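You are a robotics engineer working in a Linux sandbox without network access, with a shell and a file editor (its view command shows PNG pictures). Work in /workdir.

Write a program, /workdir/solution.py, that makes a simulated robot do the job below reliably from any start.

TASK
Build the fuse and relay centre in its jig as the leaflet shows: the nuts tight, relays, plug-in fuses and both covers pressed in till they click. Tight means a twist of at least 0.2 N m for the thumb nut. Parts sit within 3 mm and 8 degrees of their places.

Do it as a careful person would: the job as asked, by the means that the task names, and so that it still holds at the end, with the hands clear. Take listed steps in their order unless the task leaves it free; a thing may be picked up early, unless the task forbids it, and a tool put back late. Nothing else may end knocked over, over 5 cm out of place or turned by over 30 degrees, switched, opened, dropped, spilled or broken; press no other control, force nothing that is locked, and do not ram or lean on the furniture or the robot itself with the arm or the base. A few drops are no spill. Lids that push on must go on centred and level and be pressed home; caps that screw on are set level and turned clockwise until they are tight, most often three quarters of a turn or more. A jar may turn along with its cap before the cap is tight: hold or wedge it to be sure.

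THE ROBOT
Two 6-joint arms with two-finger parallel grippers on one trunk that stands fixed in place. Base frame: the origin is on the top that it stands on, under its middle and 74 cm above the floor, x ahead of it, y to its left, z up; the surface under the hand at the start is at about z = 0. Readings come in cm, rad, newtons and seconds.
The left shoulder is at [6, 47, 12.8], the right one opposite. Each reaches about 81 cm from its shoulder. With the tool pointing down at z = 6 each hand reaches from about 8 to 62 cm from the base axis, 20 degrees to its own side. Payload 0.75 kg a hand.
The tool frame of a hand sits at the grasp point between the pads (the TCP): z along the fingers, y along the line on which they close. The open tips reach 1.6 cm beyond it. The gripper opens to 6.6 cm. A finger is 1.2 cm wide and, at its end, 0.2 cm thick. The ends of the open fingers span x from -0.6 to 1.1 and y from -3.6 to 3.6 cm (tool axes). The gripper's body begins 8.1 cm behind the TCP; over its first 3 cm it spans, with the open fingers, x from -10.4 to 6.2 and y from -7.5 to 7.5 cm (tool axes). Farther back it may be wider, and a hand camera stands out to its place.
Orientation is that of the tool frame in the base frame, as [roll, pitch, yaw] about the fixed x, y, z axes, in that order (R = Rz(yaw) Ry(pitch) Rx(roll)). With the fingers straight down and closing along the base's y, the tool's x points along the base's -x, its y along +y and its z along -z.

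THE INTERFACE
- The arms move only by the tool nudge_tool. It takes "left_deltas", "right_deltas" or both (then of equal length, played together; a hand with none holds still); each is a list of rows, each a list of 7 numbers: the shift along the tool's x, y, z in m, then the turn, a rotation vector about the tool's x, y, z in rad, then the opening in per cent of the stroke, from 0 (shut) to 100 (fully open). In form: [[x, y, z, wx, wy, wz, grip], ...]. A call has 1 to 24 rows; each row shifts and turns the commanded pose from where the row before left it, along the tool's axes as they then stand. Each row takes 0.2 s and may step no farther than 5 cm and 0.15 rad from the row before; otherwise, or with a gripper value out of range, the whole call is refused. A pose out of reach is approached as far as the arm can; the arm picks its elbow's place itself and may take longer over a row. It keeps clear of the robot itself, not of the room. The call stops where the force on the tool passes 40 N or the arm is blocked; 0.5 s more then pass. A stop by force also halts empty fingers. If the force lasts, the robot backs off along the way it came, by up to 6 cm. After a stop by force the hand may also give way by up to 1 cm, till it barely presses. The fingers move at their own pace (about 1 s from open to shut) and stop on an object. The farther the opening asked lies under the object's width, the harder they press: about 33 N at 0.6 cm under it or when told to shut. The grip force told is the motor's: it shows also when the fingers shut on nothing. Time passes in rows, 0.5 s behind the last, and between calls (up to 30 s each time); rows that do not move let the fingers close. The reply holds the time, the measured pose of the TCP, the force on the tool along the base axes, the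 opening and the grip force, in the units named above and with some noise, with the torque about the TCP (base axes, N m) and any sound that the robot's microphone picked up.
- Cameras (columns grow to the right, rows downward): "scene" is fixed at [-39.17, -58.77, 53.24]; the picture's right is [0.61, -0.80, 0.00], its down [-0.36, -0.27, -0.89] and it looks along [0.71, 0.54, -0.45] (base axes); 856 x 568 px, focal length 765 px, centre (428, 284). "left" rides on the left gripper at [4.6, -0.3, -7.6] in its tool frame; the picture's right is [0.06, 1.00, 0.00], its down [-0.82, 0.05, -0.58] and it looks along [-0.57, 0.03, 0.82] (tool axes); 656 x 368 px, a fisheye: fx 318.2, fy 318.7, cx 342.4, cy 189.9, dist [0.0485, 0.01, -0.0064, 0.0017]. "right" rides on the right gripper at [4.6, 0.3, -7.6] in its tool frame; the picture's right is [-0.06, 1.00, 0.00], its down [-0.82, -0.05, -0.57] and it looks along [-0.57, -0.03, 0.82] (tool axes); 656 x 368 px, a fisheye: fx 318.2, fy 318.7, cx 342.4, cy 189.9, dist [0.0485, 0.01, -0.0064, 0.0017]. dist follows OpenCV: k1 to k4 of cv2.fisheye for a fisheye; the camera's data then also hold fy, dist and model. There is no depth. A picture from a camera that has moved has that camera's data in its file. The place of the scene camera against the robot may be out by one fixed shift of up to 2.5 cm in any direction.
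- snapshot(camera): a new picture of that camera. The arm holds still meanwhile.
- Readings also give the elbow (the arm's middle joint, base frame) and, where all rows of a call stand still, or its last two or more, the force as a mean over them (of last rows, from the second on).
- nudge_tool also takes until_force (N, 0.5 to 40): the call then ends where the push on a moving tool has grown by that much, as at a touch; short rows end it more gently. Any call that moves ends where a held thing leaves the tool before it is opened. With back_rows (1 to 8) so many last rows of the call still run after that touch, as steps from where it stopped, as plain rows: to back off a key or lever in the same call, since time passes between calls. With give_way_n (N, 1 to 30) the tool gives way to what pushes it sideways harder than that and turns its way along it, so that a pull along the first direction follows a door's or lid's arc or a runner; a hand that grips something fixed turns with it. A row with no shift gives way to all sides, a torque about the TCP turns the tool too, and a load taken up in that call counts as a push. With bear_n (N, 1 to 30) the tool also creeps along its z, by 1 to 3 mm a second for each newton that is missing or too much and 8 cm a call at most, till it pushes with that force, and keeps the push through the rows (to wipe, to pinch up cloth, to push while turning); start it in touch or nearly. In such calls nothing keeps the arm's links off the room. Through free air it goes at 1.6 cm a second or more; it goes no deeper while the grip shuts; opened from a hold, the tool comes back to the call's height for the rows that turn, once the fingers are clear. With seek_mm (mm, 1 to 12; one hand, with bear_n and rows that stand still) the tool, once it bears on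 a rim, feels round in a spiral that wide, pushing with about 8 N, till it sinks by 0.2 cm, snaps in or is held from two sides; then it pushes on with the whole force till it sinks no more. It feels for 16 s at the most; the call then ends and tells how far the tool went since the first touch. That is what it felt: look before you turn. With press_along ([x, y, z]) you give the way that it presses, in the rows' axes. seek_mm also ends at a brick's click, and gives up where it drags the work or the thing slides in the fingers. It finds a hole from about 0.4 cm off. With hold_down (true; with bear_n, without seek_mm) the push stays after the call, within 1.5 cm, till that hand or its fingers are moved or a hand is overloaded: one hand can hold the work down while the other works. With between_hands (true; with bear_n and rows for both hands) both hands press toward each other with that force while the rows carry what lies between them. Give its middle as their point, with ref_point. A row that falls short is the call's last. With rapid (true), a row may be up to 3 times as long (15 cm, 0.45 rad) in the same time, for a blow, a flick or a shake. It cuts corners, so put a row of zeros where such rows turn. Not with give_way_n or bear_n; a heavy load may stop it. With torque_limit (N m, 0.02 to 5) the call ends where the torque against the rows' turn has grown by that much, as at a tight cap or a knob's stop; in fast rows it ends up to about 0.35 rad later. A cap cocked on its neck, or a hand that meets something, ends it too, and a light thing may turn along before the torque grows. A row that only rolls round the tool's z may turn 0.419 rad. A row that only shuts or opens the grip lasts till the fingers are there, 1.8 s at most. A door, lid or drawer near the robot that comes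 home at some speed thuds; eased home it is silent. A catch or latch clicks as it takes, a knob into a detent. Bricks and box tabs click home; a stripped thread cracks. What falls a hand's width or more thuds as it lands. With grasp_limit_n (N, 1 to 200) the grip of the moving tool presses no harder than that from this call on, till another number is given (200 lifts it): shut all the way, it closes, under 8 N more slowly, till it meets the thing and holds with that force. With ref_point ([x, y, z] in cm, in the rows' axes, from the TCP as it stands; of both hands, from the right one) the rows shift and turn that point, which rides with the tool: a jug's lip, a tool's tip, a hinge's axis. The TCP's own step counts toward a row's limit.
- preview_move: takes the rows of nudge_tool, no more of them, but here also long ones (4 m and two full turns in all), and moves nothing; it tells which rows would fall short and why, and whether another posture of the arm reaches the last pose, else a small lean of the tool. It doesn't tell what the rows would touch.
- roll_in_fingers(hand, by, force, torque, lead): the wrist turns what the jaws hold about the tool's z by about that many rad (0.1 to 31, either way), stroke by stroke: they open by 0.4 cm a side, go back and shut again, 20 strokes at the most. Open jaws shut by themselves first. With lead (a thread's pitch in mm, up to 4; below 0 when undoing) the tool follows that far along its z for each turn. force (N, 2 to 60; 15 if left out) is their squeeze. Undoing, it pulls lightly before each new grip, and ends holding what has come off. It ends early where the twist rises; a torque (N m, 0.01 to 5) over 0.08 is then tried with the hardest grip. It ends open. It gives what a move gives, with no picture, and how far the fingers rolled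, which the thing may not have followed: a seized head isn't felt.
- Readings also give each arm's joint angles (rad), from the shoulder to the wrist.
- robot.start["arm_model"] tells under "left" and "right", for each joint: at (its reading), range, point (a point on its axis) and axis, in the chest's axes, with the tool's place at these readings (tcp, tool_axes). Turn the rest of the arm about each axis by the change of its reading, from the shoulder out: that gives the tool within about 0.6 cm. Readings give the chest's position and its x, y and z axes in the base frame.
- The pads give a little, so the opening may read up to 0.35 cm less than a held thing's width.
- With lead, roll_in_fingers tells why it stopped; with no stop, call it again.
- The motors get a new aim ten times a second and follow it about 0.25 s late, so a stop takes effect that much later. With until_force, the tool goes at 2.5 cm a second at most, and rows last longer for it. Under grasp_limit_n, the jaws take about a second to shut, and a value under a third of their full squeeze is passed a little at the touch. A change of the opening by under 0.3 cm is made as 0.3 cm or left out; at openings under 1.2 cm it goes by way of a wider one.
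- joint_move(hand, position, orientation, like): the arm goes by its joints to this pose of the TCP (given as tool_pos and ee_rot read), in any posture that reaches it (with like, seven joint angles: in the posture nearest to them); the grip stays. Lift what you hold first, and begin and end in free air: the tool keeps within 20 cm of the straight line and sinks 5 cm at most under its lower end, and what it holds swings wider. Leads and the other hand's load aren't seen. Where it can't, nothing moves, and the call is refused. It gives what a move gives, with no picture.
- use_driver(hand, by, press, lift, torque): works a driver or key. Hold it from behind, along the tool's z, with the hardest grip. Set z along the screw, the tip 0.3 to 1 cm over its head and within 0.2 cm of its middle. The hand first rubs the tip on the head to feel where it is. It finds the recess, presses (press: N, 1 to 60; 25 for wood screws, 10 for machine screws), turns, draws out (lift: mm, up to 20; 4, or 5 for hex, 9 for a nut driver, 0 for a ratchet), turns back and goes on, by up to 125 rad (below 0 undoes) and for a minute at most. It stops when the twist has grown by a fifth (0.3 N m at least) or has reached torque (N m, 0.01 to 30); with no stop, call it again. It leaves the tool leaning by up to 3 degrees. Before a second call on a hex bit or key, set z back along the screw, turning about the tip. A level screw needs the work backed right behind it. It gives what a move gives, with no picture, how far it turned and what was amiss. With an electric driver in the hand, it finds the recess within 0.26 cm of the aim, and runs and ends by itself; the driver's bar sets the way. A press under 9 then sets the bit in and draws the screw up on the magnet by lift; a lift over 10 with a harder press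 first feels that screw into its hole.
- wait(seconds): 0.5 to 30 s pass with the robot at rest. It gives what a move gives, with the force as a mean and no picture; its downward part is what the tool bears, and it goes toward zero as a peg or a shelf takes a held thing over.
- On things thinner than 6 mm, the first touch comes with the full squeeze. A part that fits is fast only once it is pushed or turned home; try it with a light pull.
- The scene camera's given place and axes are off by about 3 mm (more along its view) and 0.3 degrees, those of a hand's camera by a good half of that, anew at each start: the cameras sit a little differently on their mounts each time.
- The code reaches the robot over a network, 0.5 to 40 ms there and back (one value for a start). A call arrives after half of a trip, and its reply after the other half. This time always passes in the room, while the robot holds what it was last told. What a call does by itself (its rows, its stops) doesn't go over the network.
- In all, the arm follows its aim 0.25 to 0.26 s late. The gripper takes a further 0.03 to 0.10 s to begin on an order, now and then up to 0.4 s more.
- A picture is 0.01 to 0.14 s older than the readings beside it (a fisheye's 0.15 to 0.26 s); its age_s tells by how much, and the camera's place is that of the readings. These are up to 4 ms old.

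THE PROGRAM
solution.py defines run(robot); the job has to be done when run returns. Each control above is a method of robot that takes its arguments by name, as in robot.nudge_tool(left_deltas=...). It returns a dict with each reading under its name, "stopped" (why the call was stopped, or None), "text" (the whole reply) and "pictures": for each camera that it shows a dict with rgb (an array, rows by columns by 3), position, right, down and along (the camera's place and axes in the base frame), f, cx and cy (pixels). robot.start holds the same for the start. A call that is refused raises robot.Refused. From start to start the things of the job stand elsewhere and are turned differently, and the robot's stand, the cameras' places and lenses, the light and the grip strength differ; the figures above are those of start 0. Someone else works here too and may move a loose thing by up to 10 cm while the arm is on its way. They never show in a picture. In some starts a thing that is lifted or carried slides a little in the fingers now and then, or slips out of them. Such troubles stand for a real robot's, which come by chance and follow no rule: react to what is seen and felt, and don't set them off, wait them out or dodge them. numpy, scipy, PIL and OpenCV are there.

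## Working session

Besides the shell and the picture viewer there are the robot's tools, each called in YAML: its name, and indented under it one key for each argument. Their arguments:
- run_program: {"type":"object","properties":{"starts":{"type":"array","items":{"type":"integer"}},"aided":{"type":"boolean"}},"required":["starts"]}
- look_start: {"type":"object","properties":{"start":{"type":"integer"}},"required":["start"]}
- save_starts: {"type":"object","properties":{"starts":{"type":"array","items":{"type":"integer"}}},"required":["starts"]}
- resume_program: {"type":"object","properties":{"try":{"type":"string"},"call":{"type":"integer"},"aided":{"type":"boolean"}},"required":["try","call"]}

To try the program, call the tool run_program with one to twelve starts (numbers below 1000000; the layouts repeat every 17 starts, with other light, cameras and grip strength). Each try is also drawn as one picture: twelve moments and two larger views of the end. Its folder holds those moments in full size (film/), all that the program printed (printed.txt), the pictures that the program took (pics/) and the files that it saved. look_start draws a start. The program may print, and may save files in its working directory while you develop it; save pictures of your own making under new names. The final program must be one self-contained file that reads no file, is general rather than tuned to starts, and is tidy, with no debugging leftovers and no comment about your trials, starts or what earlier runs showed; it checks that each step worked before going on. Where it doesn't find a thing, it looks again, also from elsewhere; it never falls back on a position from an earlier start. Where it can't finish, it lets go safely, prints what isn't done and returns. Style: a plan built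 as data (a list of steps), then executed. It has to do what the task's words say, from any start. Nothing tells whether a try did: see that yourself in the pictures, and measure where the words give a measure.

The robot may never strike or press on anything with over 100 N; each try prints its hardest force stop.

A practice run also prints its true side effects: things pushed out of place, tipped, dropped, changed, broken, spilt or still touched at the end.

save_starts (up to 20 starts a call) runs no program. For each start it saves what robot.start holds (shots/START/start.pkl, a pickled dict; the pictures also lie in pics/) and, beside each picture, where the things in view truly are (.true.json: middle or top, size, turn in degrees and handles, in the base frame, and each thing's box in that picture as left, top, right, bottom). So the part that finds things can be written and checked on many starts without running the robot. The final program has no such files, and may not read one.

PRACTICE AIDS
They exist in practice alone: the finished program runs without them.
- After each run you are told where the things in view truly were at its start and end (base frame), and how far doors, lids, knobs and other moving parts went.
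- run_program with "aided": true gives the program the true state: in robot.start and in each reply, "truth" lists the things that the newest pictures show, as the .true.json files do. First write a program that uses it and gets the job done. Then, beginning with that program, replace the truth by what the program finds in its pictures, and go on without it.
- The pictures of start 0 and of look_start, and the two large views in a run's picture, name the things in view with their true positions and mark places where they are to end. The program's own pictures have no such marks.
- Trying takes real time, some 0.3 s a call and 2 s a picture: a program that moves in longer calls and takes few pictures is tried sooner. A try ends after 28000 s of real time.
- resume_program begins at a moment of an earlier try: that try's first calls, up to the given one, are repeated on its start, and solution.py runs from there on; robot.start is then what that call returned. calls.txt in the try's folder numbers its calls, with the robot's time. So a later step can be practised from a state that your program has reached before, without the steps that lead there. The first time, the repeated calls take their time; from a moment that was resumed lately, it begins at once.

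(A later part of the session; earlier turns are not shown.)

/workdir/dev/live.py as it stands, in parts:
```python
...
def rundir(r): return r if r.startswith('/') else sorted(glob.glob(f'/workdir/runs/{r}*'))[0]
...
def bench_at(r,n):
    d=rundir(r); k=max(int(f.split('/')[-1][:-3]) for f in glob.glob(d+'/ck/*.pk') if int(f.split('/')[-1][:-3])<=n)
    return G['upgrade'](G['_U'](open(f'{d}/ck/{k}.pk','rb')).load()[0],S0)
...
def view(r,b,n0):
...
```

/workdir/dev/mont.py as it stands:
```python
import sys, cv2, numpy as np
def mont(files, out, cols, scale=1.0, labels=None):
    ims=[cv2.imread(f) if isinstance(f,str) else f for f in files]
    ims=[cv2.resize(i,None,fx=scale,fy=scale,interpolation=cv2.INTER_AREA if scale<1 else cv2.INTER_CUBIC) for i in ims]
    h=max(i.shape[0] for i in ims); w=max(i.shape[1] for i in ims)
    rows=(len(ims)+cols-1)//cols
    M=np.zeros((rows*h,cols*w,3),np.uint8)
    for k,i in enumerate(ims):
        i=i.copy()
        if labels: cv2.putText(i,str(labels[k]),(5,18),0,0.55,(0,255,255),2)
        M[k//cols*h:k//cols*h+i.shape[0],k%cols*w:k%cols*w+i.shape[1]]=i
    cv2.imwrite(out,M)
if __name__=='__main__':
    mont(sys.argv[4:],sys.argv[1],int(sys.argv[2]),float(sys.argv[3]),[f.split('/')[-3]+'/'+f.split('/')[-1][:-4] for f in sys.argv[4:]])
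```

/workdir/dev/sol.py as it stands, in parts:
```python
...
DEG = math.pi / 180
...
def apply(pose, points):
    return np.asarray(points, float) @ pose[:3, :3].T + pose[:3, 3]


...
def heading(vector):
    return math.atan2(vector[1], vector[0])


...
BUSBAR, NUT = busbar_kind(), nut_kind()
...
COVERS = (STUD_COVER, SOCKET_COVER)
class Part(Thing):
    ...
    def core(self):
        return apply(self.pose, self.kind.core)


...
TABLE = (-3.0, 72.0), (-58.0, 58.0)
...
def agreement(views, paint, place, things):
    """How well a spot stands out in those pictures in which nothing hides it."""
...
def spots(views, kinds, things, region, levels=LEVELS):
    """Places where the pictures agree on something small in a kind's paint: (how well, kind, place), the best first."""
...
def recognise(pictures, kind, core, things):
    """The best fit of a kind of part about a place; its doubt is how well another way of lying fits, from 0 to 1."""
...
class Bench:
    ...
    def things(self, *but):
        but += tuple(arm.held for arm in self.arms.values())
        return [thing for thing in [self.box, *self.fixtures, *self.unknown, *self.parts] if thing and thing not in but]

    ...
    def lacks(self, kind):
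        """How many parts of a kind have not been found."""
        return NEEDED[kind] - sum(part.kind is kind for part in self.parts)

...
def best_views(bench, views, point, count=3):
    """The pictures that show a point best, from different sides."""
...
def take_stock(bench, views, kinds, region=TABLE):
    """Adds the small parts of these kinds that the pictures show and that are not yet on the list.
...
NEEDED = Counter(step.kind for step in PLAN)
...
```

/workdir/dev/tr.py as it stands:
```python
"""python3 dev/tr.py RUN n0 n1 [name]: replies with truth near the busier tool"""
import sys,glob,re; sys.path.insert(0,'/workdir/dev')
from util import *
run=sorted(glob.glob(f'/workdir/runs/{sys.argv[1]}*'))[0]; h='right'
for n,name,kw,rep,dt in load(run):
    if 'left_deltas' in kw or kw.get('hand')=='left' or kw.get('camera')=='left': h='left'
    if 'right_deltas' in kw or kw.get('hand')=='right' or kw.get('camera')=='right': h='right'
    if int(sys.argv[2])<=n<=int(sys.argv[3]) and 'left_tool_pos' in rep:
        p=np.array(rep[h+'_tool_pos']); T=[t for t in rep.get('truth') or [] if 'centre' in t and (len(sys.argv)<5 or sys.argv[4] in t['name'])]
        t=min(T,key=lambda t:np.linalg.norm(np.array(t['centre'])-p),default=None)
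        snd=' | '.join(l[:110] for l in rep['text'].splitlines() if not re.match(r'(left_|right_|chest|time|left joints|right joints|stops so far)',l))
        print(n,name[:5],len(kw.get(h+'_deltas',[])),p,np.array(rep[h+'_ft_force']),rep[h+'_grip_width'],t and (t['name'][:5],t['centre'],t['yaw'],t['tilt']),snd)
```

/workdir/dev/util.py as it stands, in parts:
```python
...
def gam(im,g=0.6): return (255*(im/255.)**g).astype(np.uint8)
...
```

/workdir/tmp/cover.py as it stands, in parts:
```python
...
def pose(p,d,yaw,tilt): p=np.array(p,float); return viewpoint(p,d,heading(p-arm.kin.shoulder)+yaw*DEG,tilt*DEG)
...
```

run_program:
  starts: [1018,1019,1020,1021,1022,1023,1024,1025,1026,1027]
  aided: true

```text
start 1018: the program crashed; ended at 3979 s after 2701 calls; force stops 3, the hardest at 52 N; side effects: none; picture: runs/045_start1018/film.png
truly, at the start (base frame, cm): copper busbar middle [44.1, 15.8, 0.7], turned -175.0 degrees; strip fuse middle [18.7, 39.9, 0.7], turned -82.0 degrees; strip fuse middle [43.1, 38.2, 1.5], turned 103.0 degrees; power relay middle [16.3, -14.8, 1.3], turned 60.0 degrees; power relay middle [10.7, -15.9, 1.3], turned -74.0 degrees; micro relay middle [14.1, -35.2, 0.8], turned 129.0 degrees; micro relay middle [33.0, -44.2, 0.8], turned 43.0 degrees; plug-in fuse middle [27.4, -51.0, 0.5], turned -31.0 degrees; plug-in fuse middle [42.1, -15.9, 0.5], turned 160.0 degrees; plug-in fuse middle [21.5, -0.6, 0.9], turned -180.0 degrees; plug-in fuse middle [41.7, -48.2, 0.5], turned 6.0 degrees; plug-in fuse middle [15.0, -22.3, 0.5], turned -2.0 degrees; plug-in fuse middle [40.0, -3.2, 0.5], turned -169.0 degrees; thumb nut middle [13.4, 3.1, 1.1], turned -53.0 degrees; thumb nut middle [44.3, 26.3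, 1.3], turned -95.0 degrees; thumb nut middle [13.7, 15.1, 1.1], turned 72.0 degrees
truly, at the end (base frame, cm): copper busbar middle [30.5, 9.2, 4.7], turned -90.0 degrees; strip fuse middle [33.1, 6.6, 4.6], turned 91.0 degrees; strip fuse middle [28.0, 6.7, 4.6], turned -90.0 degrees; power relay middle [27.9, -1.7, 3.7], turned -90.0 degrees; power relay middle [33.1, -1.8, 3.7], turned -90.0 degrees; micro relay middle [33.0, -6.0, 3.7], turned -90.0 degrees; micro relay middle [27.9, -5.9, 3.7], turned -90.0 degrees; plug-in fuse middle [33.0, -9.1, 3.4], turned -90.0 degrees; plug-in fuse middle [27.8, -11.6, 3.4], turned -90.0 degrees; plug-in fuse middle [33.0, -14.3, 3.4], turned -90.0 degrees; plug-in fuse middle [27.8, -9.0, 3.4], turned -90.0 degrees; plug-in fuse middle [33.0, -11.7, 3.4], turned 90.0 degrees; plug-in fuse middle [27.8, -14.3, 3.4], turned -90.0 degrees; thumb nut middle [14.0, -27.7, 1.3], turned -96.0 degrees; thumb nut middle [33.1, 4.1, 5.5], turned -160.0 degrees; thumb nut middle [27.9, 9.2, 5.5], turned -107.0 degrees
END troubles 18 t=3979 calls=2701 cpu=524 real=4801
limit

start 1019: the program ran to its end; ended at 2532 s after 1901 calls; force stops 2, the hardest at 40 N; side effects: none; picture: runs/045_start1019/film.png
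truly, at the start (base frame, cm): copper busbar middle [17.6, 33.6, 0.7], turned -18.0 degrees; strip fuse middle [40.3, 22.1, 0.7], turned 97.0 degrees; strip fuse middle [39.8, 33.9, 1.5], turned -37.0 degrees; power relay middle [42.5, 0.1, 1.3], turned 178.0 degrees; power relay middle [30.4, -35.0, 1.3], turned -163.0 degrees; micro relay middle [16.7, 16.6, 0.8], turned -141.0 degrees; micro relay middle [14.6, 6.8, 0.8], turned -134.0 degrees; plug-in fuse middle [19.6, -11.3, 0.5], turned 143.0 degrees; plug-in fuse middle [11.9, -21.1, 0.5], turned 122.0 degrees; plug-in fuse middle [27.6, -10.7, 0.5], turned 163.0 degrees; plug-in fuse middle [20.5, 4.9, 0.5], turned 52.0 degrees; plug-in fuse middle [13.5, -29.3, 0.5], turned -165.0 degrees; plug-in fuse middle [17.2, -5.3, 0.5], turned 14.0 degrees; thumb nut middle [21.2, 54.3, 1.1], turned -118.0 degrees; thumb nut middle [45.1, 22.5, 1.1], turned 21.0 degrees; thumb nut middle [44.0, 5.6, 1.1], turned 5.0 degrees
truly, at the end (base frame, cm): strip fuse middle [33.1, 16.6, 4.6], turned 90.0 degrees; strip fuse middle [27.9, 16.6, 4.6], turned 90.0 degrees; power relay middle [27.9, 8.2, 3.7], turned -90.0 degrees; power relay middle [33.1, 8.2, 3.7], turned -90.0 degrees; micro relay middle [27.9, 4.0, 3.7], turned -90.0 degrees; micro relay middle [33.2, 4.0, 3.7], turned -90.0 degrees; plug-in fuse middle [27.9, -1.7, 3.4], turned -90.0 degrees; plug-in fuse middle [33.1, 0.9, 3.4], turned -90.0 degrees; plug-in fuse middle [27.9, 0.9, 3.4], turned -90.0 degrees; plug-in fuse middle [33.1, -4.3, 3.4], turned -90.0 degrees; plug-in fuse middle [33.1, -1.7, 3.4], turned -90.0 degrees; plug-in fuse middle [27.9, -4.3, 3.4], turned -90.0 degrees; thumb nut middle [33.2, 19.2, 5.5], turned 90.0 degrees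; thumb nut middle [33.1, 14.1, 5.5], turned -77.0 degrees; thumb nut middle [27.9, 14.1, 5.5], turned -85.0 degrees; short cover middle [30.5, 16.6, 6.0], turned 90.0 degrees
END troubles 5 t=2532 calls=1901 cpu=121 real=3828

start 1020: the program ran to its end; ended at 2307 s after 1787 calls; force stops 4, the hardest at 40 N; side effects: none; picture: runs/045_start1020/film.png
truly, at the start (base frame, cm): copper busbar middle [37.4, 42.6, 2.0], turned -53.0 degrees; strip fuse middle [18.1, 18.9, 0.7], turned -57.0 degrees; strip fuse middle [43.0, 19.3, 0.7], turned 100.0 degrees; power relay middle [40.2, -13.2, 1.5], turned 21.0 degrees; power relay middle [17.6, -14.7, 1.3], turned -61.0 degrees; micro relay middle [20.9, -5.7, 0.8], turned -111.0 degrees; micro relay middle [9.3, -3.5, 0.8], turned 91.0 degrees; plug-in fuse middle [44.0, -12.0, 0.5], turned 33.0 degrees; plug-in fuse middle [42.6, 6.3, 0.5], turned 58.0 degrees; plug-in fuse middle [40.8, 0.0, 0.5], turned -20.0 degrees; plug-in fuse middle [15.9, -5.3, 0.5], turned -105.0 degrees; plug-in fuse middle [4.8, -21.7, 0.5], turned -119.0 degrees; plug-in fuse middle [35.1, -18.1, 0.5], turned -27.0 degrees; thumb nut middle [41.4, 31.9, 1.9], turned 162.0 degrees; thumb nut middle [33.9, 48.7, 1.1], turned -123.0 degrees; thumb nut middle [9.7, 25.7, 1.1], turned -129.0 degrees
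truly, at the end (base frame, cm): copper busbar middle [30.4, 14.2, 4.7], turned -90.0 degrees; strip fuse middle [33.0, 11.6, 4.6], turned -90.0 degrees; strip fuse middle [27.8, 11.6, 4.6], turned 90.0 degrees; power relay middle [27.9, 3.2, 3.7], turned -90.0 degrees; power relay middle [33.1, 3.2, 3.7], turned -90.0 degrees; micro relay middle [27.8, -1.0, 3.7], turned -90.0 degrees; micro relay middle [33.0, -1.0, 3.7], turned -90.0 degrees; plug-in fuse middle [33.0, -4.1, 3.4], turned -90.0 degrees; plug-in fuse middle [27.9, -6.7, 3.5], turned -90.0 degrees; plug-in fuse middle [33.0, -9.3, 3.4], turned -90.0 degrees; plug-in fuse middle [27.9, -4.1, 3.4], turned -90.0 degrees; plug-in fuse middle [33.0, -6.7, 3.4], turned -90.0 degrees; plug-in fuse middle [27.9, -9.3, 3.4], turned -90.0 degrees; thumb nut middle [33.1, 9.1, 5.5], turned 115.0 degrees; thumb nut middle [27.9, 14.2, 5.5], turned 60.0 degrees; thumb nut middle [33.1, 14.2, 5.5], turned 96.0 degrees
END troubles 5 t=2307 calls=1787 cpu=121 real=3221

start 1021: the program ran to its end; ended at 2583 s after 2023 calls; force stops 1, the hardest at 40 N; side effects: none; picture: runs/045_start1021/film.png
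truly, at the start (base frame, cm): copper busbar middle [21.3, 14.4, 1.3], turned -25.0 degrees; strip fuse middle [20.1, 32.0, 1.5], turned 87.0 degrees; strip fuse middle [31.4, 40.5, 0.7], turned -51.0 degrees; power relay middle [30.5, -25.2, 1.8], turned -77.0 degrees; power relay middle [42.7, -16.9, 1.3], turned -19.0 degrees; micro relay middle [11.8, -12.4, 0.8], turned 44.0 degrees; micro relay middle [39.5, -6.5, 1.1], turned 0.0 degrees; plug-in fuse middle [8.2, -28.0, 0.5], turned 48.0 degrees; plug-in fuse middle [38.0, -24.7, 1.0], turned -90.0 degrees; plug-in fuse middle [16.2, -28.1, 0.5], turned 51.0 degrees; plug-in fuse middle [42.3, -49.8, 0.5], turned 106.0 degrees; plug-in fuse middle [32.6, -50.6, 0.5], turned 15.0 degrees; plug-in fuse middle [11.6, -18.4, 0.5], turned 174.0 degrees; thumb nut middle [19.3, 0.0, 1.1], turned 174.0 degrees; thumb nut middle [36.8, 13.3, 1.2], turned 142.0 degrees; thumb nut middle [42.4, 9.0, 1.1], turned 37.0 degrees
truly, at the end (base frame, cm): copper busbar middle [30.4, 4.2, 4.7], turned -90.0 degrees; strip fuse middle [33.1, 1.6, 4.6], turned 90.0 degrees; strip fuse middle [27.9, 1.6, 4.6], turned -90.0 degrees; power relay middle [33.1, -6.8, 3.7], turned -90.0 degrees; power relay middle [27.9, -6.8, 3.7], turned -90.0 degrees; micro relay middle [33.1, -11.0, 3.7], turned -90.0 degrees; micro relay middle [27.9, -11.0, 3.7], turned -90.0 degrees; plug-in fuse middle [33.1, -14.1, 3.4], turned -90.0 degrees; plug-in fuse middle [27.9, -16.7, 3.4], turned -90.0 degrees; plug-in fuse middle [27.9, -14.1, 3.4], turned -90.0 degrees; plug-in fuse middle [33.1, -19.3, 3.4], turned -90.0 degrees; plug-in fuse middle [33.1, -16.7, 3.4], turned -90.0 degrees; plug-in fuse middle [27.9, -19.3, 3.4], turned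 -90.0 degrees; thumb nut middle [27.9, 4.2, 5.5], turned -68.0 degrees; thumb nut middle [33.1, 4.2, 5.5], turned -142.0 degrees; thumb nut middle [33.1, -0.9, 5.5], turned -58.0 degrees
END troubles 13 t=2583 calls=2023 cpu=152 real=3505

start 1022: the program ran to its end; ended at 2516 s after 1891 calls; force stops 1, the hardest at 40 N; side effects: none; picture: runs/045_start1022/film.png
truly, at the start (base frame, cm): copper busbar middle [26.4, 41.2, 1.5], turned -67.0 degrees; strip fuse middle [17.9, 2.1, 0.7], turned 127.0 degrees; strip fuse middle [25.8, 28.7, 1.5], turned 87.0 degrees; power relay middle [39.6, -14.0, 1.8], turned 0.0 degrees; power relay middle [7.7, -20.9, 1.3], turned -67.0 degrees; micro relay middle [24.0, -40.4, 0.8], turned -49.0 degrees; micro relay middle [15.7, -8.5, 0.8], turned 44.0 degrees; plug-in fuse middle [8.6, -30.3, 0.5], turned 154.0 degrees; plug-in fuse middle [19.9, -35.2, 1.7], turned 180.0 degrees; plug-in fuse middle [40.8, -0.7, 0.5], turned 83.0 degrees; plug-in fuse middle [15.1, -14.3, 0.5], turned -134.0 degrees; plug-in fuse middle [37.2, -42.3, 0.5], turned -95.0 degrees; plug-in fuse middle [31.3, -42.9, 0.5], turned -35.0 degrees; thumb nut middle [3.1, 14.7, 1.1], turned -41.0 degrees; thumb nut middle [42.0, 16.6, 1.1], turned 16.0 degrees; thumb nut middle [31.1, 23.4, 1.2], turned -174.0 degrees
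truly, at the end (base frame, cm): copper busbar middle [30.6, 14.2, 4.7], turned -90.0 degrees; strip fuse middle [33.0, 11.6, 4.6], turned 90.0 degrees; strip fuse middle [28.0, 11.6, 4.6], turned 90.0 degrees; power relay middle [27.9, 3.2, 3.7], turned -90.0 degrees; power relay middle [33.1, 3.2, 3.7], turned -90.0 degrees; micro relay middle [33.1, -1.0, 3.7], turned -90.0 degrees; micro relay middle [27.9, -1.0, 3.7], turned -90.0 degrees; plug-in fuse middle [33.1, -4.1, 3.4], turned -90.0 degrees; plug-in fuse middle [27.9, -6.7, 3.4], turned -90.0 degrees; plug-in fuse middle [33.1, -9.3, 3.4], turned -90.0 degrees; plug-in fuse middle [27.9, -4.1, 3.4], turned -90.0 degrees; plug-in fuse middle [33.1, -6.7, 3.4], turned -90.0 degrees; plug-in fuse middle [27.9, -9.3, 3.4], turned -90.0 degrees; thumb nut middle [27.9, 14.2, 5.5], turned -66.0 degrees; thumb nut middle [27.9, 9.1, 5.5], turned -78.0 degrees; thumb nut middle [33.1, 9.1, 5.5], turned -38.0 degrees
END troubles 6 t=2516 calls=1891 cpu=158 real=3598

start 1023: the program ran to its end; ended at 2252 s after 1746 calls; force stops 1, the hardest at 40 N; side effects: none; picture: runs/045_start1023/film.png
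truly, at the start (base frame, cm): copper busbar middle [26.1, 40.2, 1.5], turned 147.0 degrees; strip fuse middle [18.4, 30.0, 0.7], turned -97.0 degrees; strip fuse middle [44.3, 35.3, 0.8], turned 12.0 degrees; power relay middle [7.9, -7.8, 1.3], turned -58.0 degrees; power relay middle [14.8, -0.5, 1.3], turned -152.0 degrees; micro relay middle [35.5, -41.7, 0.8], turned -167.0 degrees; micro relay middle [1.6, -22.9, 0.8], turned 91.0 degrees; plug-in fuse middle [13.1, -15.9, 0.5], turned 38.0 degrees; plug-in fuse middle [19.0, -16.1, 0.5], turned -129.0 degrees; plug-in fuse middle [42.6, -15.1, 0.5], turned 137.0 degrees; plug-in fuse middle [12.2, -23.8, 0.5], turned -144.0 degrees; plug-in fuse middle [44.2, -5.9, 0.5], turned 37.0 degrees; plug-in fuse middle [10.7, -31.7, 0.5], turned -125.0 degrees; thumb nut middle [21.5, 20.6, 1.2], turned -155.0 degrees; thumb nut middle [16.9, 10.3, 1.1], turned 46.0 degrees; thumb nut middle [43.0, 14.7, 1.1], turned -47.0 degrees
truly, at the end (base frame, cm): copper busbar middle [30.5, 14.2, 4.7], turned 90.0 degrees; strip fuse middle [33.1, 11.6, 4.6], turned 90.0 degrees; strip fuse middle [27.8, 11.6, 4.6], turned -90.0 degrees; power relay middle [33.0, 3.2, 3.7], turned -90.0 degrees; power relay middle [27.8, 3.2, 3.7], turned -90.0 degrees; micro relay middle [27.9, -1.0, 3.7], turned -90.0 degrees; micro relay middle [33.0, -1.0, 3.7], turned -90.0 degrees; plug-in fuse middle [33.0, -4.1, 3.4], turned -90.0 degrees; plug-in fuse middle [27.9, -6.7, 3.4], turned -90.0 degrees; plug-in fuse middle [33.0, -9.3, 3.4], turned -90.0 degrees; plug-in fuse middle [27.9, -4.1, 3.4], turned -90.0 degrees; plug-in fuse middle [33.0, -6.7, 3.4], turned -90.0 degrees; plug-in fuse middle [27.8, -9.3, 3.5], turned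 -90.0 degrees; thumb nut middle [33.1, 14.2, 5.5], turned -35.0 degrees; thumb nut middle [27.9, 14.2, 5.5], turned -131.0 degrees; thumb nut middle [27.9, 9.1, 5.5], turned 80.0 degrees
END troubles 4 t=2252 calls=1746 cpu=128 real=3084

start 1024: the program ran to its end; ended at 2463 s after 1872 calls; force stops 3, the hardest at 42 N; side effects: none; picture: runs/045_start1024/film.png
truly, at the start (base frame, cm): copper busbar middle [20.2, 40.6, 0.7], turned -109.0 degrees; strip fuse middle [45.9, 33.9, 0.7], turned -149.0 degrees; strip fuse middle [13.7, 31.0, 0.7], turned 172.0 degrees; power relay middle [40.8, -16.8, 1.3], turned -68.0 degrees; power relay middle [20.1, -17.8, 1.3], turned 66.0 degrees; micro relay middle [19.4, -22.2, 0.8], turned 168.0 degrees; micro relay middle [14.5, 0.5, 0.8], turned 50.0 degrees; plug-in fuse middle [26.9, -54.7, 0.5], turned -27.0 degrees; plug-in fuse middle [8.6, -16.1, 0.5], turned -175.0 degrees; plug-in fuse middle [20.6, -9.8, 0.5], turned -125.0 degrees; plug-in fuse middle [15.9, -27.3, 0.5], turned -106.0 degrees; plug-in fuse middle [14.5, -36.4, 0.5], turned -83.0 degrees; plug-in fuse middle [27.7, -27.8, 0.5], turned -151.0 degrees; thumb nut middle [55.5, 18.2, 1.1], turned -11.0 degrees; thumb nut middle [21.8, 29.3, 1.9], turned -166.0 degrees; thumb nut middle [15.9, 8.4, 1.1], turned 163.0 degrees
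truly, at the end (base frame, cm): copper busbar middle [30.5, 4.1, 4.7], turned 90.0 degrees; strip fuse middle [33.0, 1.6, 4.6], turned 90.0 degrees; strip fuse middle [27.8, 1.5, 4.6], turned 90.0 degrees; power relay middle [27.9, -6.8, 3.7], turned -90.0 degrees; power relay middle [33.0, -6.8, 3.7], turned -90.0 degrees; micro relay middle [33.1, -11.0, 3.7], turned -90.0 degrees; micro relay middle [27.9, -11.0, 3.7], turned -90.0 degrees; plug-in fuse middle [33.0, -14.1, 3.4], turned -90.0 degrees; plug-in fuse middle [27.8, -16.7, 3.4], turned -90.0 degrees; plug-in fuse middle [33.0, -19.3, 3.4], turned -90.0 degrees; plug-in fuse middle [27.8, -14.1, 3.4], turned -90.0 degrees; plug-in fuse middle [33.0, -16.7, 3.5], turned -90.0 degrees; plug-in fuse middle [27.8, -19.3, 3.4], turned -90.0 degrees; thumb nut middle [33.1, -1.0, 5.5], turned 73.0 degrees; thumb nut middle [27.9, 4.1, 5.5], turned -114.0 degrees; thumb nut middle [33.1, 4.1, 5.5], turned -66.0 degrees
END troubles 6 t=2463 calls=1872 cpu=138 real=3455

start 1025: the program crashed; ended at 3810 s after 2701 calls; force stops 2, the hardest at 43 N; side effects: none; picture: runs/045_start1025/film.png
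truly, at the start (base frame, cm): copper busbar middle [48.2, 30.6, 0.7], turned 135.0 degrees; strip fuse middle [25.6, 26.5, 1.7], turned -23.0 degrees; strip fuse middle [16.7, 19.6, 0.7], turned -3.0 degrees; power relay middle [14.4, 8.5, 1.3], turned -39.0 degrees; power relay middle [23.5, -39.7, 1.3], turned 144.0 degrees; micro relay middle [16.9, 0.5, 0.8], turned -72.0 degrees; micro relay middle [43.9, 8.0, 0.8], turned 28.0 degrees; plug-in fuse middle [12.3, -7.7, 0.5], turned -65.0 degrees; plug-in fuse middle [15.6, -25.4, 0.5], turned 105.0 degrees; plug-in fuse middle [46.9, -39.8, 0.5], turned -68.0 degrees; plug-in fuse middle [20.6, -15.3, 0.5], turned -45.0 degrees; plug-in fuse middle [43.7, -9.5, 0.5], turned 63.0 degrees; plug-in fuse middle [39.3, -2.3, 1.0], turned 0.0 degrees; thumb nut middle [36.8, 55.2, 1.1], turned 180.0 degrees; thumb nut middle [20.1, 50.7, 1.1], turned 113.0 degrees; thumb nut middle [11.6, 30.1, 1.1], turned -75.0 degrees
truly, at the end (base frame, cm): copper busbar middle [30.5, 14.2, 4.7], turned -90.0 degrees; strip fuse middle [33.1, 11.6, 4.6], turned -90.0 degrees; strip fuse middle [28.0, 11.6, 4.6], turned -90.0 degrees; power relay middle [27.9, 3.2, 3.7], turned -90.0 degrees; power relay middle [33.1, 3.2, 3.7], turned -90.0 degrees; micro relay middle [33.1, -1.0, 3.7], turned -90.0 degrees; micro relay middle [27.9, -1.0, 3.7], turned -90.0 degrees; plug-in fuse middle [27.9, -6.7, 3.5], turned -90.0 degrees; plug-in fuse middle [33.1, -4.1, 3.5], turned -90.0 degrees; plug-in fuse middle [33.1, -9.3, 3.4], turned -90.0 degrees; plug-in fuse middle [27.9, -4.1, 3.4], turned -90.0 degrees; plug-in fuse middle [33.1, -6.7, 3.4], turned -90.0 degrees; plug-in fuse middle [27.8, -9.3, 3.4], turned -90.0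 degrees; thumb nut middle [33.1, 9.1, 5.5], turned 30.0 degrees; thumb nut middle [33.1, 14.2, 5.5], turned -117.0 degrees; thumb nut middle [27.9, 14.2, 5.5], turned 91.0 degrees
END troubles 15 t=3810 calls=2701 cpu=462 real=4863
limit

start 1026: the program ran to its end; ended at 2273 s after 1749 calls; force stops 1, the hardest at 46 N; side effects: none; picture: runs/045_start1026/film.png
truly, at the start (base frame, cm): copper busbar middle [41.4, 12.2, 1.2], turned -170.0 degrees; strip fuse middle [39.3, 21.0, 1.6], turned 153.0 degrees; strip fuse middle [28.8, 34.9, 1.0], turned 172.0 degrees; power relay middle [2.5, -25.8, 1.3], turned -81.0 degrees; power relay middle [43.0, -50.8, 1.3], turned -76.0 degrees; micro relay middle [45.1, -23.4, 0.8], turned -55.0 degrees; micro relay middle [43.4, -5.6, 0.8], turned 96.0 degrees; plug-in fuse middle [17.7, -8.9, 0.5], turned 135.0 degrees; plug-in fuse middle [36.8, -27.4, 0.5], turned -173.0 degrees; plug-in fuse middle [23.1, -25.0, 0.9], turned -90.0 degrees; plug-in fuse middle [29.0, -25.1, 1.0], turned -90.0 degrees; plug-in fuse middle [34.8, -52.8, 0.5], turned 162.0 degrees; plug-in fuse middle [59.7, -50.6, 0.5], turned 130.0 degrees; thumb nut middle [18.3, 1.4, 1.1], turned 48.0 degrees; thumb nut middle [32.2, 26.7, 1.9], turned 86.0 degrees; thumb nut middle [9.6, -0.2, 1.1], turned -66.0 degrees
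truly, at the end (base frame, cm): copper busbar middle [30.5, 4.2, 4.7], turned -90.0 degrees; strip fuse middle [33.0, 1.6, 4.6], turned 90.0 degrees; strip fuse middle [27.8, 1.6, 4.6], turned 90.0 degrees; power relay middle [33.1, -6.8, 3.7], turned -90.0 degrees; power relay middle [27.9, -6.8, 3.7], turned -90.0 degrees; micro relay middle [33.0, -11.0, 3.7], turned -90.0 degrees; micro relay middle [27.8, -11.0, 3.7], turned -90.0 degrees; plug-in fuse middle [27.8, -16.7, 3.4], turned -90.0 degrees; plug-in fuse middle [33.1, -14.1, 3.4], turned -90.0 degrees; plug-in fuse middle [27.9, -14.1, 3.5], turned -90.0 degrees; plug-in fuse middle [33.0, -19.3, 3.4], turned -90.0 degrees; plug-in fuse middle [33.1, -16.7, 3.5], turned -90.0 degrees; plug-in fuse middle [27.8, -19.3, 3.4], turned -90.0 degrees; thumb nut middle [33.1, -0.9, 5.5], turned -23.0 degrees; thumb nut middle [27.9, 4.2, 5.5], turned 78.0 degrees; thumb nut middle [27.9, -0.9, 5.5], turned 83.0 degrees
END troubles 5 t=2273 calls=1749 cpu=140 real=3194

start 1027: the program ran to its end; ended at 2651 s after 2080 calls; force stops 3, the hardest at 40 N; side effects: none; picture: runs/045_start1027/film.png
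truly, at the start (base frame, cm): copper busbar middle [34.5, 35.4, 1.8], turned 1.0 degrees; strip fuse middle [41.7, 12.6, 0.7], turned -15.0 degrees; strip fuse middle [17.9, 6.3, 0.7], turned 76.0 degrees; power relay middle [21.6, -14.8, 1.8], turned 165.0 degrees; power relay middle [28.3, -53.4, 1.3], turned 44.0 degrees; micro relay middle [3.2, -26.9, 0.8], turned 145.0 degrees; micro relay middle [13.7, -15.4, 0.8], turned 86.0 degrees; plug-in fuse middle [15.1, -30.2, 0.5], turned 74.0 degrees; plug-in fuse middle [19.1, -22.8, 0.5], turned 174.0 degrees; plug-in fuse middle [17.0, -39.4, 0.5], turned -91.0 degrees; plug-in fuse middle [8.5, -14.7, 0.5], turned -42.0 degrees; plug-in fuse middle [47.2, -34.5, 0.5], turned -155.0 degrees; plug-in fuse middle [64.7, -32.4, 0.5], turned 92.0 degrees; thumb nut middle [9.7, 33.4, 1.1], turned 8.0 degrees; thumb nut middle [14.5, 23.8, 1.1], turned 116.0 degrees; thumb nut middle [44.9, 35.0, 1.9], turned -173.0 degrees
truly, at the end (base frame, cm): copper busbar middle [30.5, 4.1, 4.7], turned -90.0 degrees; strip fuse middle [33.0, 1.6, 4.6], turned -91.0 degrees; strip fuse middle [27.8, 1.5, 4.6], turned 90.0 degrees; power relay middle [27.8, -6.8, 3.7], turned -90.0 degrees; power relay middle [33.0, -6.8, 3.7], turned -90.0 degrees; micro relay middle [27.8, -11.0, 3.7], turned 90.0 degrees; micro relay middle [33.0, -11.0, 3.7], turned -90.0 degrees; plug-in fuse middle [33.0, -14.1, 3.4], turned -90.0 degrees; plug-in fuse middle [27.9, -16.7, 3.4], turned -90.0 degrees; plug-in fuse middle [27.8, -14.1, 3.4], turned -90.0 degrees; plug-in fuse middle [33.0, -19.3, 3.4], turned -90.0 degrees; plug-in fuse middle [33.0, -16.7, 3.4], turned -90.0 degrees; plug-in fuse middle [27.8, -19.3, 3.4], turned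 -90.0 degrees; thumb nut middle [33.0, 4.2, 5.5], turned -58.0 degrees; thumb nut middle [33.0, -0.9, 5.5], turned 158.0 degrees; thumb nut middle [27.8, -0.9, 5.5], turned 4.0 degrees
END troubles 11 t=2651 calls=2080 cpu=163 real=3582
```

```bash
cd /workdir; for r in runs/045_*; do echo "== $r"; grep -E "TROUBLE|FAILED|STOPPED|SURVEY" $r/log.txt | grep -v injected | cut -c1-105 | head -14; done
```

```text
== runs/045_start1018
  51 SURVEY
 420   TROUBLE thumb nut 1, near row the nut is not tight
 605 SURVEY
 681 SURVEY
 816 SURVEY
 892   TROUBLE thumb nut 2, near row it was not found
 893   TROUBLE thumb nut 2, near row gave up
 894   TROUBLE thumb nut 2, near row gave up
 895   TROUBLE thumb nut 2, near row gave up
 896   TROUBLE thumb nut 2, near row gave up
 897   TROUBLE thumb nut 2, near row gave up
 898   TROUBLE thumb nut 2, near row gave up
 899   TROUBLE thumb nut 2, near row gave up
 900   TROUBLE thumb nut 2, near row gave up
== runs/045_start1019
  51 SURVEY
 888   TROUBLE power relay, near row something is in the way
== runs/045_start1020
  51 SURVEY
1593   TROUBLE stud cover stopped in row 4 (left hand): the held thing left the tool; the commanded pose 
1624   TROUBLE stud cover it slipped out of the fingers
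== runs/045_start1021
  51 SURVEY
 465   TROUBLE thumb nut 1, far row stopped in row 7 (left hand): the held thing left the tool; the comma
 793   TROUBLE thumb nut 2, near row the nut is not tight
1676   TROUBLE stud cover something is in the way
1692   TROUBLE stud cover something is in the way
1802   TROUBLE socket cover something is in the way
1818   TROUBLE socket cover something is in the way
1833   TROUBLE socket cover something is in the way
1835 SURVEY
1927   TROUBLE socket cover something is in the way
1962   TROUBLE socket cover something is in the way
== runs/045_start1022
  51 SURVEY
 594 SURVEY
1804   TROUBLE socket cover stopped in row 5 (right hand): the held thing left the tool; the commanded po
1829   TROUBLE socket cover something is in the way
== runs/045_start1023
  51 SURVEY
== runs/045_start1024
  51 SURVEY
 519   TROUBLE thumb nut 1, near row the nut is not tight
 653   TROUBLE thumb nut 2, far row the nut is not on its stud
== runs/045_start1025
  51 SURVEY
 353   TROUBLE thumb nut 1, far row the nut is not tight
1330   TROUBLE 20 A fuse, near row stopped in row 9 (right hand): the held thing left the tool; the comma
1499   TROUBLE 30 A fuse, far row something is in the way
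1513   TROUBLE 30 A fuse, far row something is in the way
1530   TROUBLE 30 A fuse, far row the fingers did not get down to it
1532 SURVEY
1625   TROUBLE 30 A fuse, far row the fingers did not get down to it
1683   TROUBLE 30 A fuse, far row the fingers did not get down to it
1700   TROUBLE 30 A fuse, far row stopped in row 1 (right hand): the force on the tool passed its limit a
1716   TROUBLE 30 A fuse, far row something is in the way
1731   TROUBLE 30 A fuse, far row something is in the way
1733 SURVEY
1824   TROUBLE 30 A fuse, far row something is in the way
== runs/045_start1026
  51 SURVEY
 621   TROUBLE thumb nut 2, far row the nut is not on its stud
== runs/045_start1027
  51 SURVEY
 370   TROUBLE thumb nut 1, far row the nut is not tight
 430 SURVEY
 992   TROUBLE micro relay, far row no free way
1204   TROUBLE micro relay, near row it did not click
1225   TROUBLE micro relay, near row it did not click
1806   TROUBLE stud cover something is in the way
1821   TROUBLE stud cover something is in the way
1837   TROUBLE stud cover something is in the way
1839 SURVEY
```

```bash
cd /workdir; f(){ awk -v a=$2 -v b=$3 '$1>=a && $1<=b' runs/$1/log.txt | grep -vE "box 0|   way|$4" | cut -c1-135; }; f 045_start1018 560 893 "stock [^t]|stock power" | head -30; echo; f 045_start1018 900 2800 "gave up" | grep -E "TROUBLE|INJECT|FAILED|SURVEY|CKPT.*cover" | head; echo;  f 045_start1025 1330 2800 XX | grep -E "TROUBLE|INJECT|FAILED|SURVEY|CKPT|stock.*cover" | tail -n +10 | head -30
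```

```text
 566    twists [0.   0.21 0.22 0.27 0.34 0.29 0.37 0.37]
 570 CKPT thumb nut 2, near row t=772 cpu=55 real=1009
 576   examine thumb nut 2 [13.74  2.68  1.73] up [0.03 0.02 1.  ] score 0.86 doubt 0.43 odd 0.00
 576   move True left cost 0.17 tilts 2 0 width 2.6 [28.3  3.9  7.9]
 579    last look 0.84 (was 0.86) seen 61 [-0.01  0.05  0.02]
 585    at grip [ 0.01 -0.02 -0.01] [-0.4 -2.   3. ]
 586    shut 2.45 2.6
 589    in hand 0.77 seen 43 [-0.072  0.003  0.035 -0.     0.013 -0.   ]
 594 INJECT thumb nut 2, near row [28.3  4.9 12.6] [-0.1  0.9  0. ]
 594   TROUBLE thumb nut 2, near row injected
 605 SURVEY
 681 SURVEY
 816 SURVEY
 892   TROUBLE thumb nut 2, near row it was not found
 893   TROUBLE thumb nut 2, near row gave up

1205   TROUBLE micro relay, near row stopped in row 1 (right hand): the force on the tool passed its limit at 52 N (the readings are fr
1471 INJECT 40 A fuse, far row [ 33.3 -14.1  10.1] [ 0.  -0.7  0. ]
1471   TROUBLE 40 A fuse, far row injected
1794 CKPT stud cover t=2441 cpu=152 real=3221
1819 INJECT stud cover [28.  11.1 14.1] [-2.7  4.8  0. ]
1819   TROUBLE stud cover injected

1608   stock socket cover [ 61.6 -31.5   1.7] [0. 0. 1.] score 0.37
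1625   TROUBLE 30 A fuse, far row the fingers did not get down to it
1683   TROUBLE 30 A fuse, far row the fingers did not get down to it
1700   TROUBLE 30 A fuse, far row stopped in row 1 (right hand): the force on the tool passed its limit at 43 N (the readings are from 
1716   TROUBLE 30 A fuse, far row something is in the way
1731   TROUBLE 30 A fuse, far row something is in the way
1733 SURVEY
1809   stock stud cover [58.8 42.6  2.2] [ 0. -0.  1.] score 0.31
1809   stock socket cover [ 61.6 -31.5   1.8] [-0.  0.  1.] score 0.36
1824   TROUBLE 30 A fuse, far row something is in the way
1945 CKPT 60 A fuse, near row t=2647 cpu=257 real=3565
2030 CKPT stud cover t=2753 cpu=260 real=3728
2055 INJECT stud cover [31.5 11.2 13.7] [0.4 0.  0. ]
2055   TROUBLE stud cover injected
2066   stock stud cover [31.9 12.2  5.9] [0.06 0.09 0.99] score 0.40
2127 CKPT socket cover t=2854 cpu=269 real=3853
2152 INJECT socket cover [35.5 -5.1 13.1] [ 4.8 -1.8  0. ]
2152   TROUBLE socket cover injected
2163   stock socket cover [ 26.3 -14.5   5.5] [-0.16  0.17  0.97] score 0.25
2184   stock socket cover [32.1 -0.5  5.5] [-0.64 -0.04  0.76] score 0.20
2205   stock socket cover [21.8 12.6  2.1] [-0.75  0.06  0.66] score 0.30
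2226   stock socket cover [10.7 -3.4  8.4] [-0.08 -0.    1.  ] score 0.25
2247   stock socket cover [22.5  2.5  9. ] [0.17 0.5  0.85] score 0.17
2268   stock socket cover [35.7 -4.1  9.5] [ 0.41 -0.43  0.8 ] score 0.24
2289   stock socket cover [21.9  0.6  7.6] [ 0.22 -0.09  0.97] score 0.31
2310   stock socket cover [29.3 -4.2  9.1] [-0.61 -0.01  0.8 ] score 0.23
2331   stock socket cover [ 26.3 -15.6   6.8] [-0.12 -0.38  0.92] score 0.23
2352   stock socket cover [27.2  1.4  4.9] [0.68 0.18 0.71] score 0.22
2373   stock socket cover [30.1 -1.2  4.9] [ 0.05 -0.11  0.99] score 0.17
2394   stock socket cover [ 38.2 -12.5   8.9] [ 0.71 -0.13  0.69] score 0.14
```

```bash
cd /workdir; export OMP_NUM_THREADS=1 OPENBLAS_NUM_THREADS=1; cat > dev/multi.py <<'E'
"""python3 dev/multi.py cols scale RUN:n,n ... : pictures from several runs"""
import sys; sys.path.insert(0,'/workdir/dev')
from util import *
import glob,os
ims=[];names=[]
for a in sys.argv[3:]:
    r,ns=a.split(':'); al=sorted(glob.glob(sorted(glob.glob(f'/workdir/runs/{r}*'))[0]+'/im/*.png'))
    for n in ns.split(','):
        f=[f for f in al if int(os.path.basename(f)[:4])<=int(n)][-1]; ims.append(gam(cv2.imread(f),0.7)[::-1,::-1].copy()); names.append(r[9:]+' '+os.path.basename(f)[:-4])
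mont(ims,'/workdir/tmp/m.png',int(sys.argv[1]),float(sys.argv[2]),names)
E
python3 dev/multi.py 3 0.75 045_start1025:2152,2160,2163 045_start1018:1819,1827,1830 045_start1025:1330,1490,1497; awk '$1>=1819 && $1<=1900' runs/045_start1018/log.txt | cut -c1-130 | head -12
```

```text
1819 INJECT stud cover [28.  11.1 14.1] [-2.7  4.8  0. ]
1819   TROUBLE stud cover injected
1830   stock stud cover [31.4  7.1  5.1] [-0.55  0.14  0.82] score 0.15
1836   examine stud cover 2 [32.    8.77  7.52] up [-0.55  0.15  0.82] score 0.13 doubt 0.00 odd 0.53
1839   examine stud cover 3 [31.99  8.98  7.2 ] up [-0.56  0.15  0.82] score 0.09 doubt 0.00 odd 0.87
1842   examine stud cover 4 [31.97  8.91  6.83] up [-0.56  0.15  0.82] score 0.11 doubt 0.00 odd 1.25
1851   stock stud cover [31.   9.9  4. ] [ 0.02 -0.35  0.93] score 0.15
1857   examine stud cover 2 [29.92  9.73  6.91] up [ 0.01 -0.36  0.93] score 0.10 doubt 0.00 odd 0.69
1860   examine stud cover 3 [29.9   9.64  6.93] up [ 0.01 -0.36  0.93] score 0.10 doubt 0.00 odd 0.72
1863   examine stud cover 4 [29.84  9.51  6.76] up [ 0.01 -0.35  0.94] score 0.09 doubt 0.00 odd 0.72
1872   stock stud cover [30.5  8.6  7. ] [ 0.64 -0.11  0.76] score 0.15
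1878   examine stud cover 2 [28.25  8.82  9.17] up [ 0.63 -0.11  0.77] score 0.13 doubt 0.00 odd 0.75
```

View /workdir/tmp/m.png

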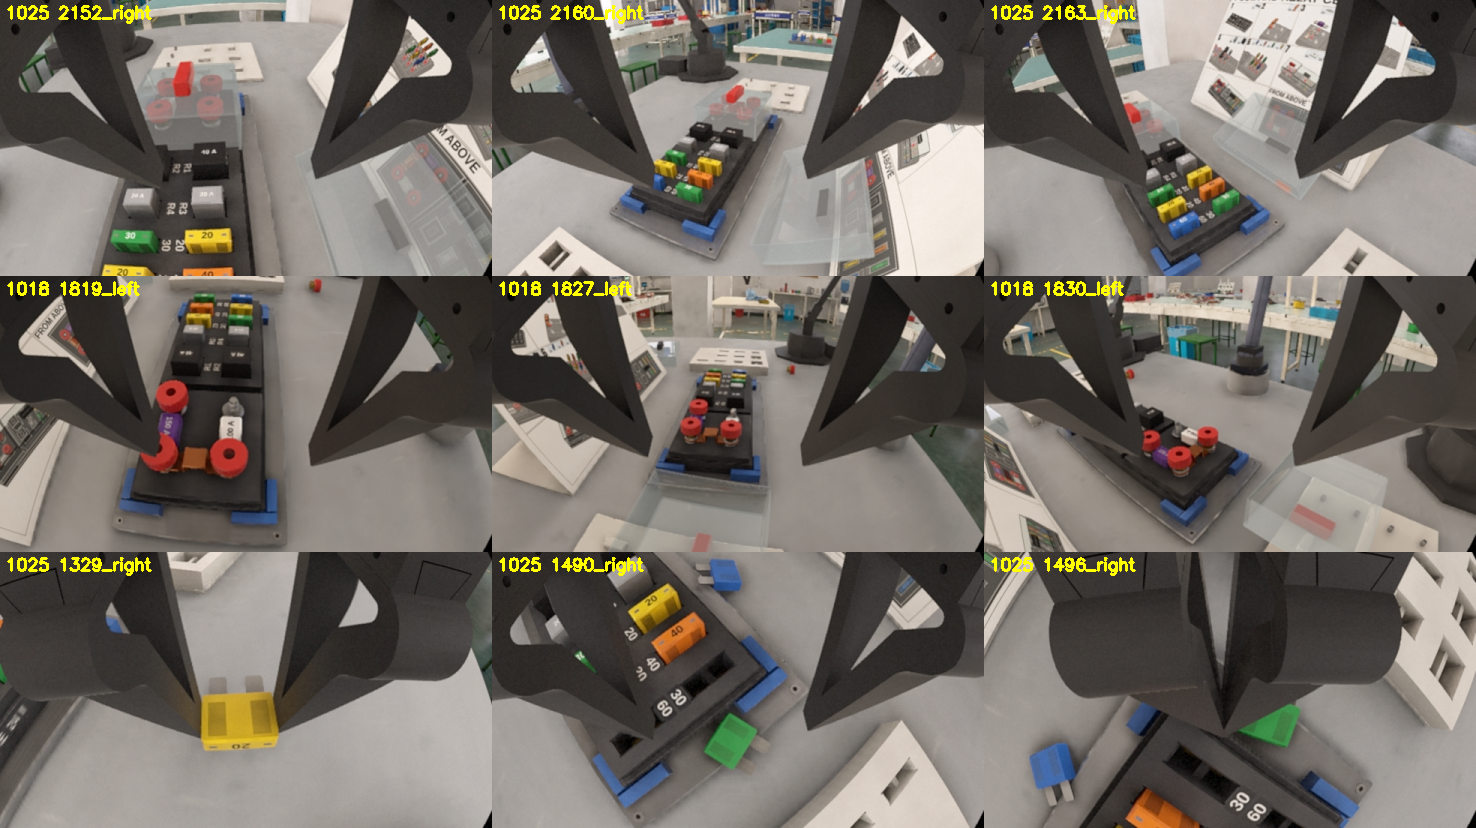

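```bash
cd /workdir; export OMP_NUM_THREADS=1 OPENBLAS_NUM_THREADS=1; cat > tmp/n1.py <<'E'
import sys,time,os; sys.path.insert(0,'/workdir/dev')
from live import *
r='045_start1018'; b=bench_at(r,900); d=rundir(r)
ns=[int(os.path.basename(f)[:4]) for f in sorted(glob.glob(d+'/im/*.png'))]
vs=[view(r,b,n) for n in ns if 605<n<=681]
b.parts=[p for p in b.parts if p.fitted or p.kind in COVERS]
print([(p.kind.name,p.core.round(0)) for p in b.parts if p.kind is NUT], b.lacks(NUT), b.false_spots)
print([(round(m,2),pl.round(1)) for m,_,pl in spots(vs,[NUT],b.things(),TABLE)])
print([(t.pose[:2,3].round(1),round(heading(t.pose[:,0])/DEG)) for t in b.fixtures])
pl=np.array([14,-27.7,1.3]); print(agreement(vs,'red',pl,b.things()))
bv=best_views(b,vs,pl); f=recognise(bv,NUT,pl,b.things()); print(f.score,f.worth,apply(f.pose,NUT.core))
take_stock(b,vs,[k for k in NEEDED if k not in COVERS])
E
python3 tmp/n1.py 2>&1 | cut -c1-400; awk '$1>=605 && $1<=682' runs/045_start1018/log.txt | cut -c1-100 | head -16;  python3 dev/tr.py 045_start1018 596 890 nut | awk '{print $1,$(NF-5),$(NF-4),$(NF-3),$(NF-2),$(NF-1),$NF}' | grep -v "5.5\]" | awk 'NR%6==1' | head
```

```text
[('thumb nut', array([28.,  9.,  6.])), ('thumb nut', array([34.,  9.,  6.])), ('thumb nut', array([34.,  4.,  6.]))] 1 []
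[(0.26, array([27. ,  8. ,  5.2])), (0.12, array([33. , 10.8,  5.2])), (0.06, array([35. , 10.4,  5.2])), (0.03, array([34.2,  2.4,  5.2])), (0.0, array([27.4,  4.8,  5.2])), (0.0, array([71.8, -7.2,  5.2])), (0.0, array([ 71.8, -11.2,   4.2])), (0.0, array([27. , 10. ,  5.2]))]
[(array([0., 0.]), 0), (array([ 6., 47.]), 0), (array([  6., -47.]), 0), (array([ 31.2, -33.3]), 0), (array([33.1, 31. ]), -4), (array([56.9, -2.5]), -1)]
0.0
0.002967390657260948 1.9758755694023356 [ 14.064 -27.643   1.316]
  stock 20 A fuse [ 43.  -16.3   0.5] merit 0.95 score 0.67
  stock 60 A fuse [40.9 -3.4  0.7] merit 0.93 score 0.68
  stock 30 A fuse [22.1 -1.3  1.1] merit 0.93 score 0.68
  stock 40 A fuse [ 14.7 -22.4   0.9] merit 0.93 score 0.71
  stock 20 A fuse [ 27.  -50.8   0.4] merit 0.89 score 0.61
  stock 30 A fuse [ 41.2 -48.5   0.6] merit 0.89 score 0.60
  stock micro relay [ 14.7 -35.6   1.6] merit 0.80 score 0.50
  stock power relay [ 10.8 -15.5   1.3] merit 0.78 score 0.70
  stock power relay [ 16.5 -15.3   1.4] merit 0.71 score 0.72
  stock micro relay [ 32.6 -45.    0.6] merit 0.57 score 0.48
 605 SURVEY
 681   stock stud cover [52.8 38.4  2.2] [-0.  0.  1.] score 0.28
 681   stock socket cover [ 53.5 -36.4   1.8] [ 0. -0.  1.] score 0.31
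 681   stock 20 A fuse [ 43.  -16.3   0.5] merit 0.95 score 0.67
 681   stock 60 A fuse [40.9 -3.4  0.7] merit 0.93 score 0.68
 681   stock 30 A fuse [22.1 -1.3  1.1] merit 0.93 score 0.68
 681   stock 40 A fuse [ 14.7 -22.4   0.9] merit 0.93 score 0.71
 681   stock 20 A fuse [ 27.  -50.8   0.4] merit 0.89 score 0.61
 681   stock 30 A fuse [ 41.2 -48.5   0.6] merit 0.89 score 0.60
 681   stock micro relay [ 14.7 -35.6   1.6] merit 0.80 score 0.50
 681   stock power relay [ 10.8 -15.5   1.3] merit 0.78 score 0.70
 681   stock power relay [ 16.5 -15.3   1.4] merit 0.71 score 0.72
 681   stock micro relay [ 32.6 -45.    0.6] merit 0.57 score 0.48
 681 SURVEY
596 ('thumb', [27.8, 5.1, 6.3], -85.0, 14)
646 ('thumb', [27.8, 5.1, 6.3], -85.0, 14)
680 ('thumb', [27.8, 5.1, 6.3], -85.0, 14)
732 ('thumb', [27.8, 5.1, 6.3], -85.0, 14)
762 ('thumb', [27.8, 5.1, 6.3], -85.0, 14)
796 ('thumb', [27.8, 5.1, 6.3], -85.0, 14)
817 ('thumb', [27.8, 5.1, 6.3], -85.0, 14)
851 ('thumb', [27.8, 5.1, 6.3], -85.0, 14)
```

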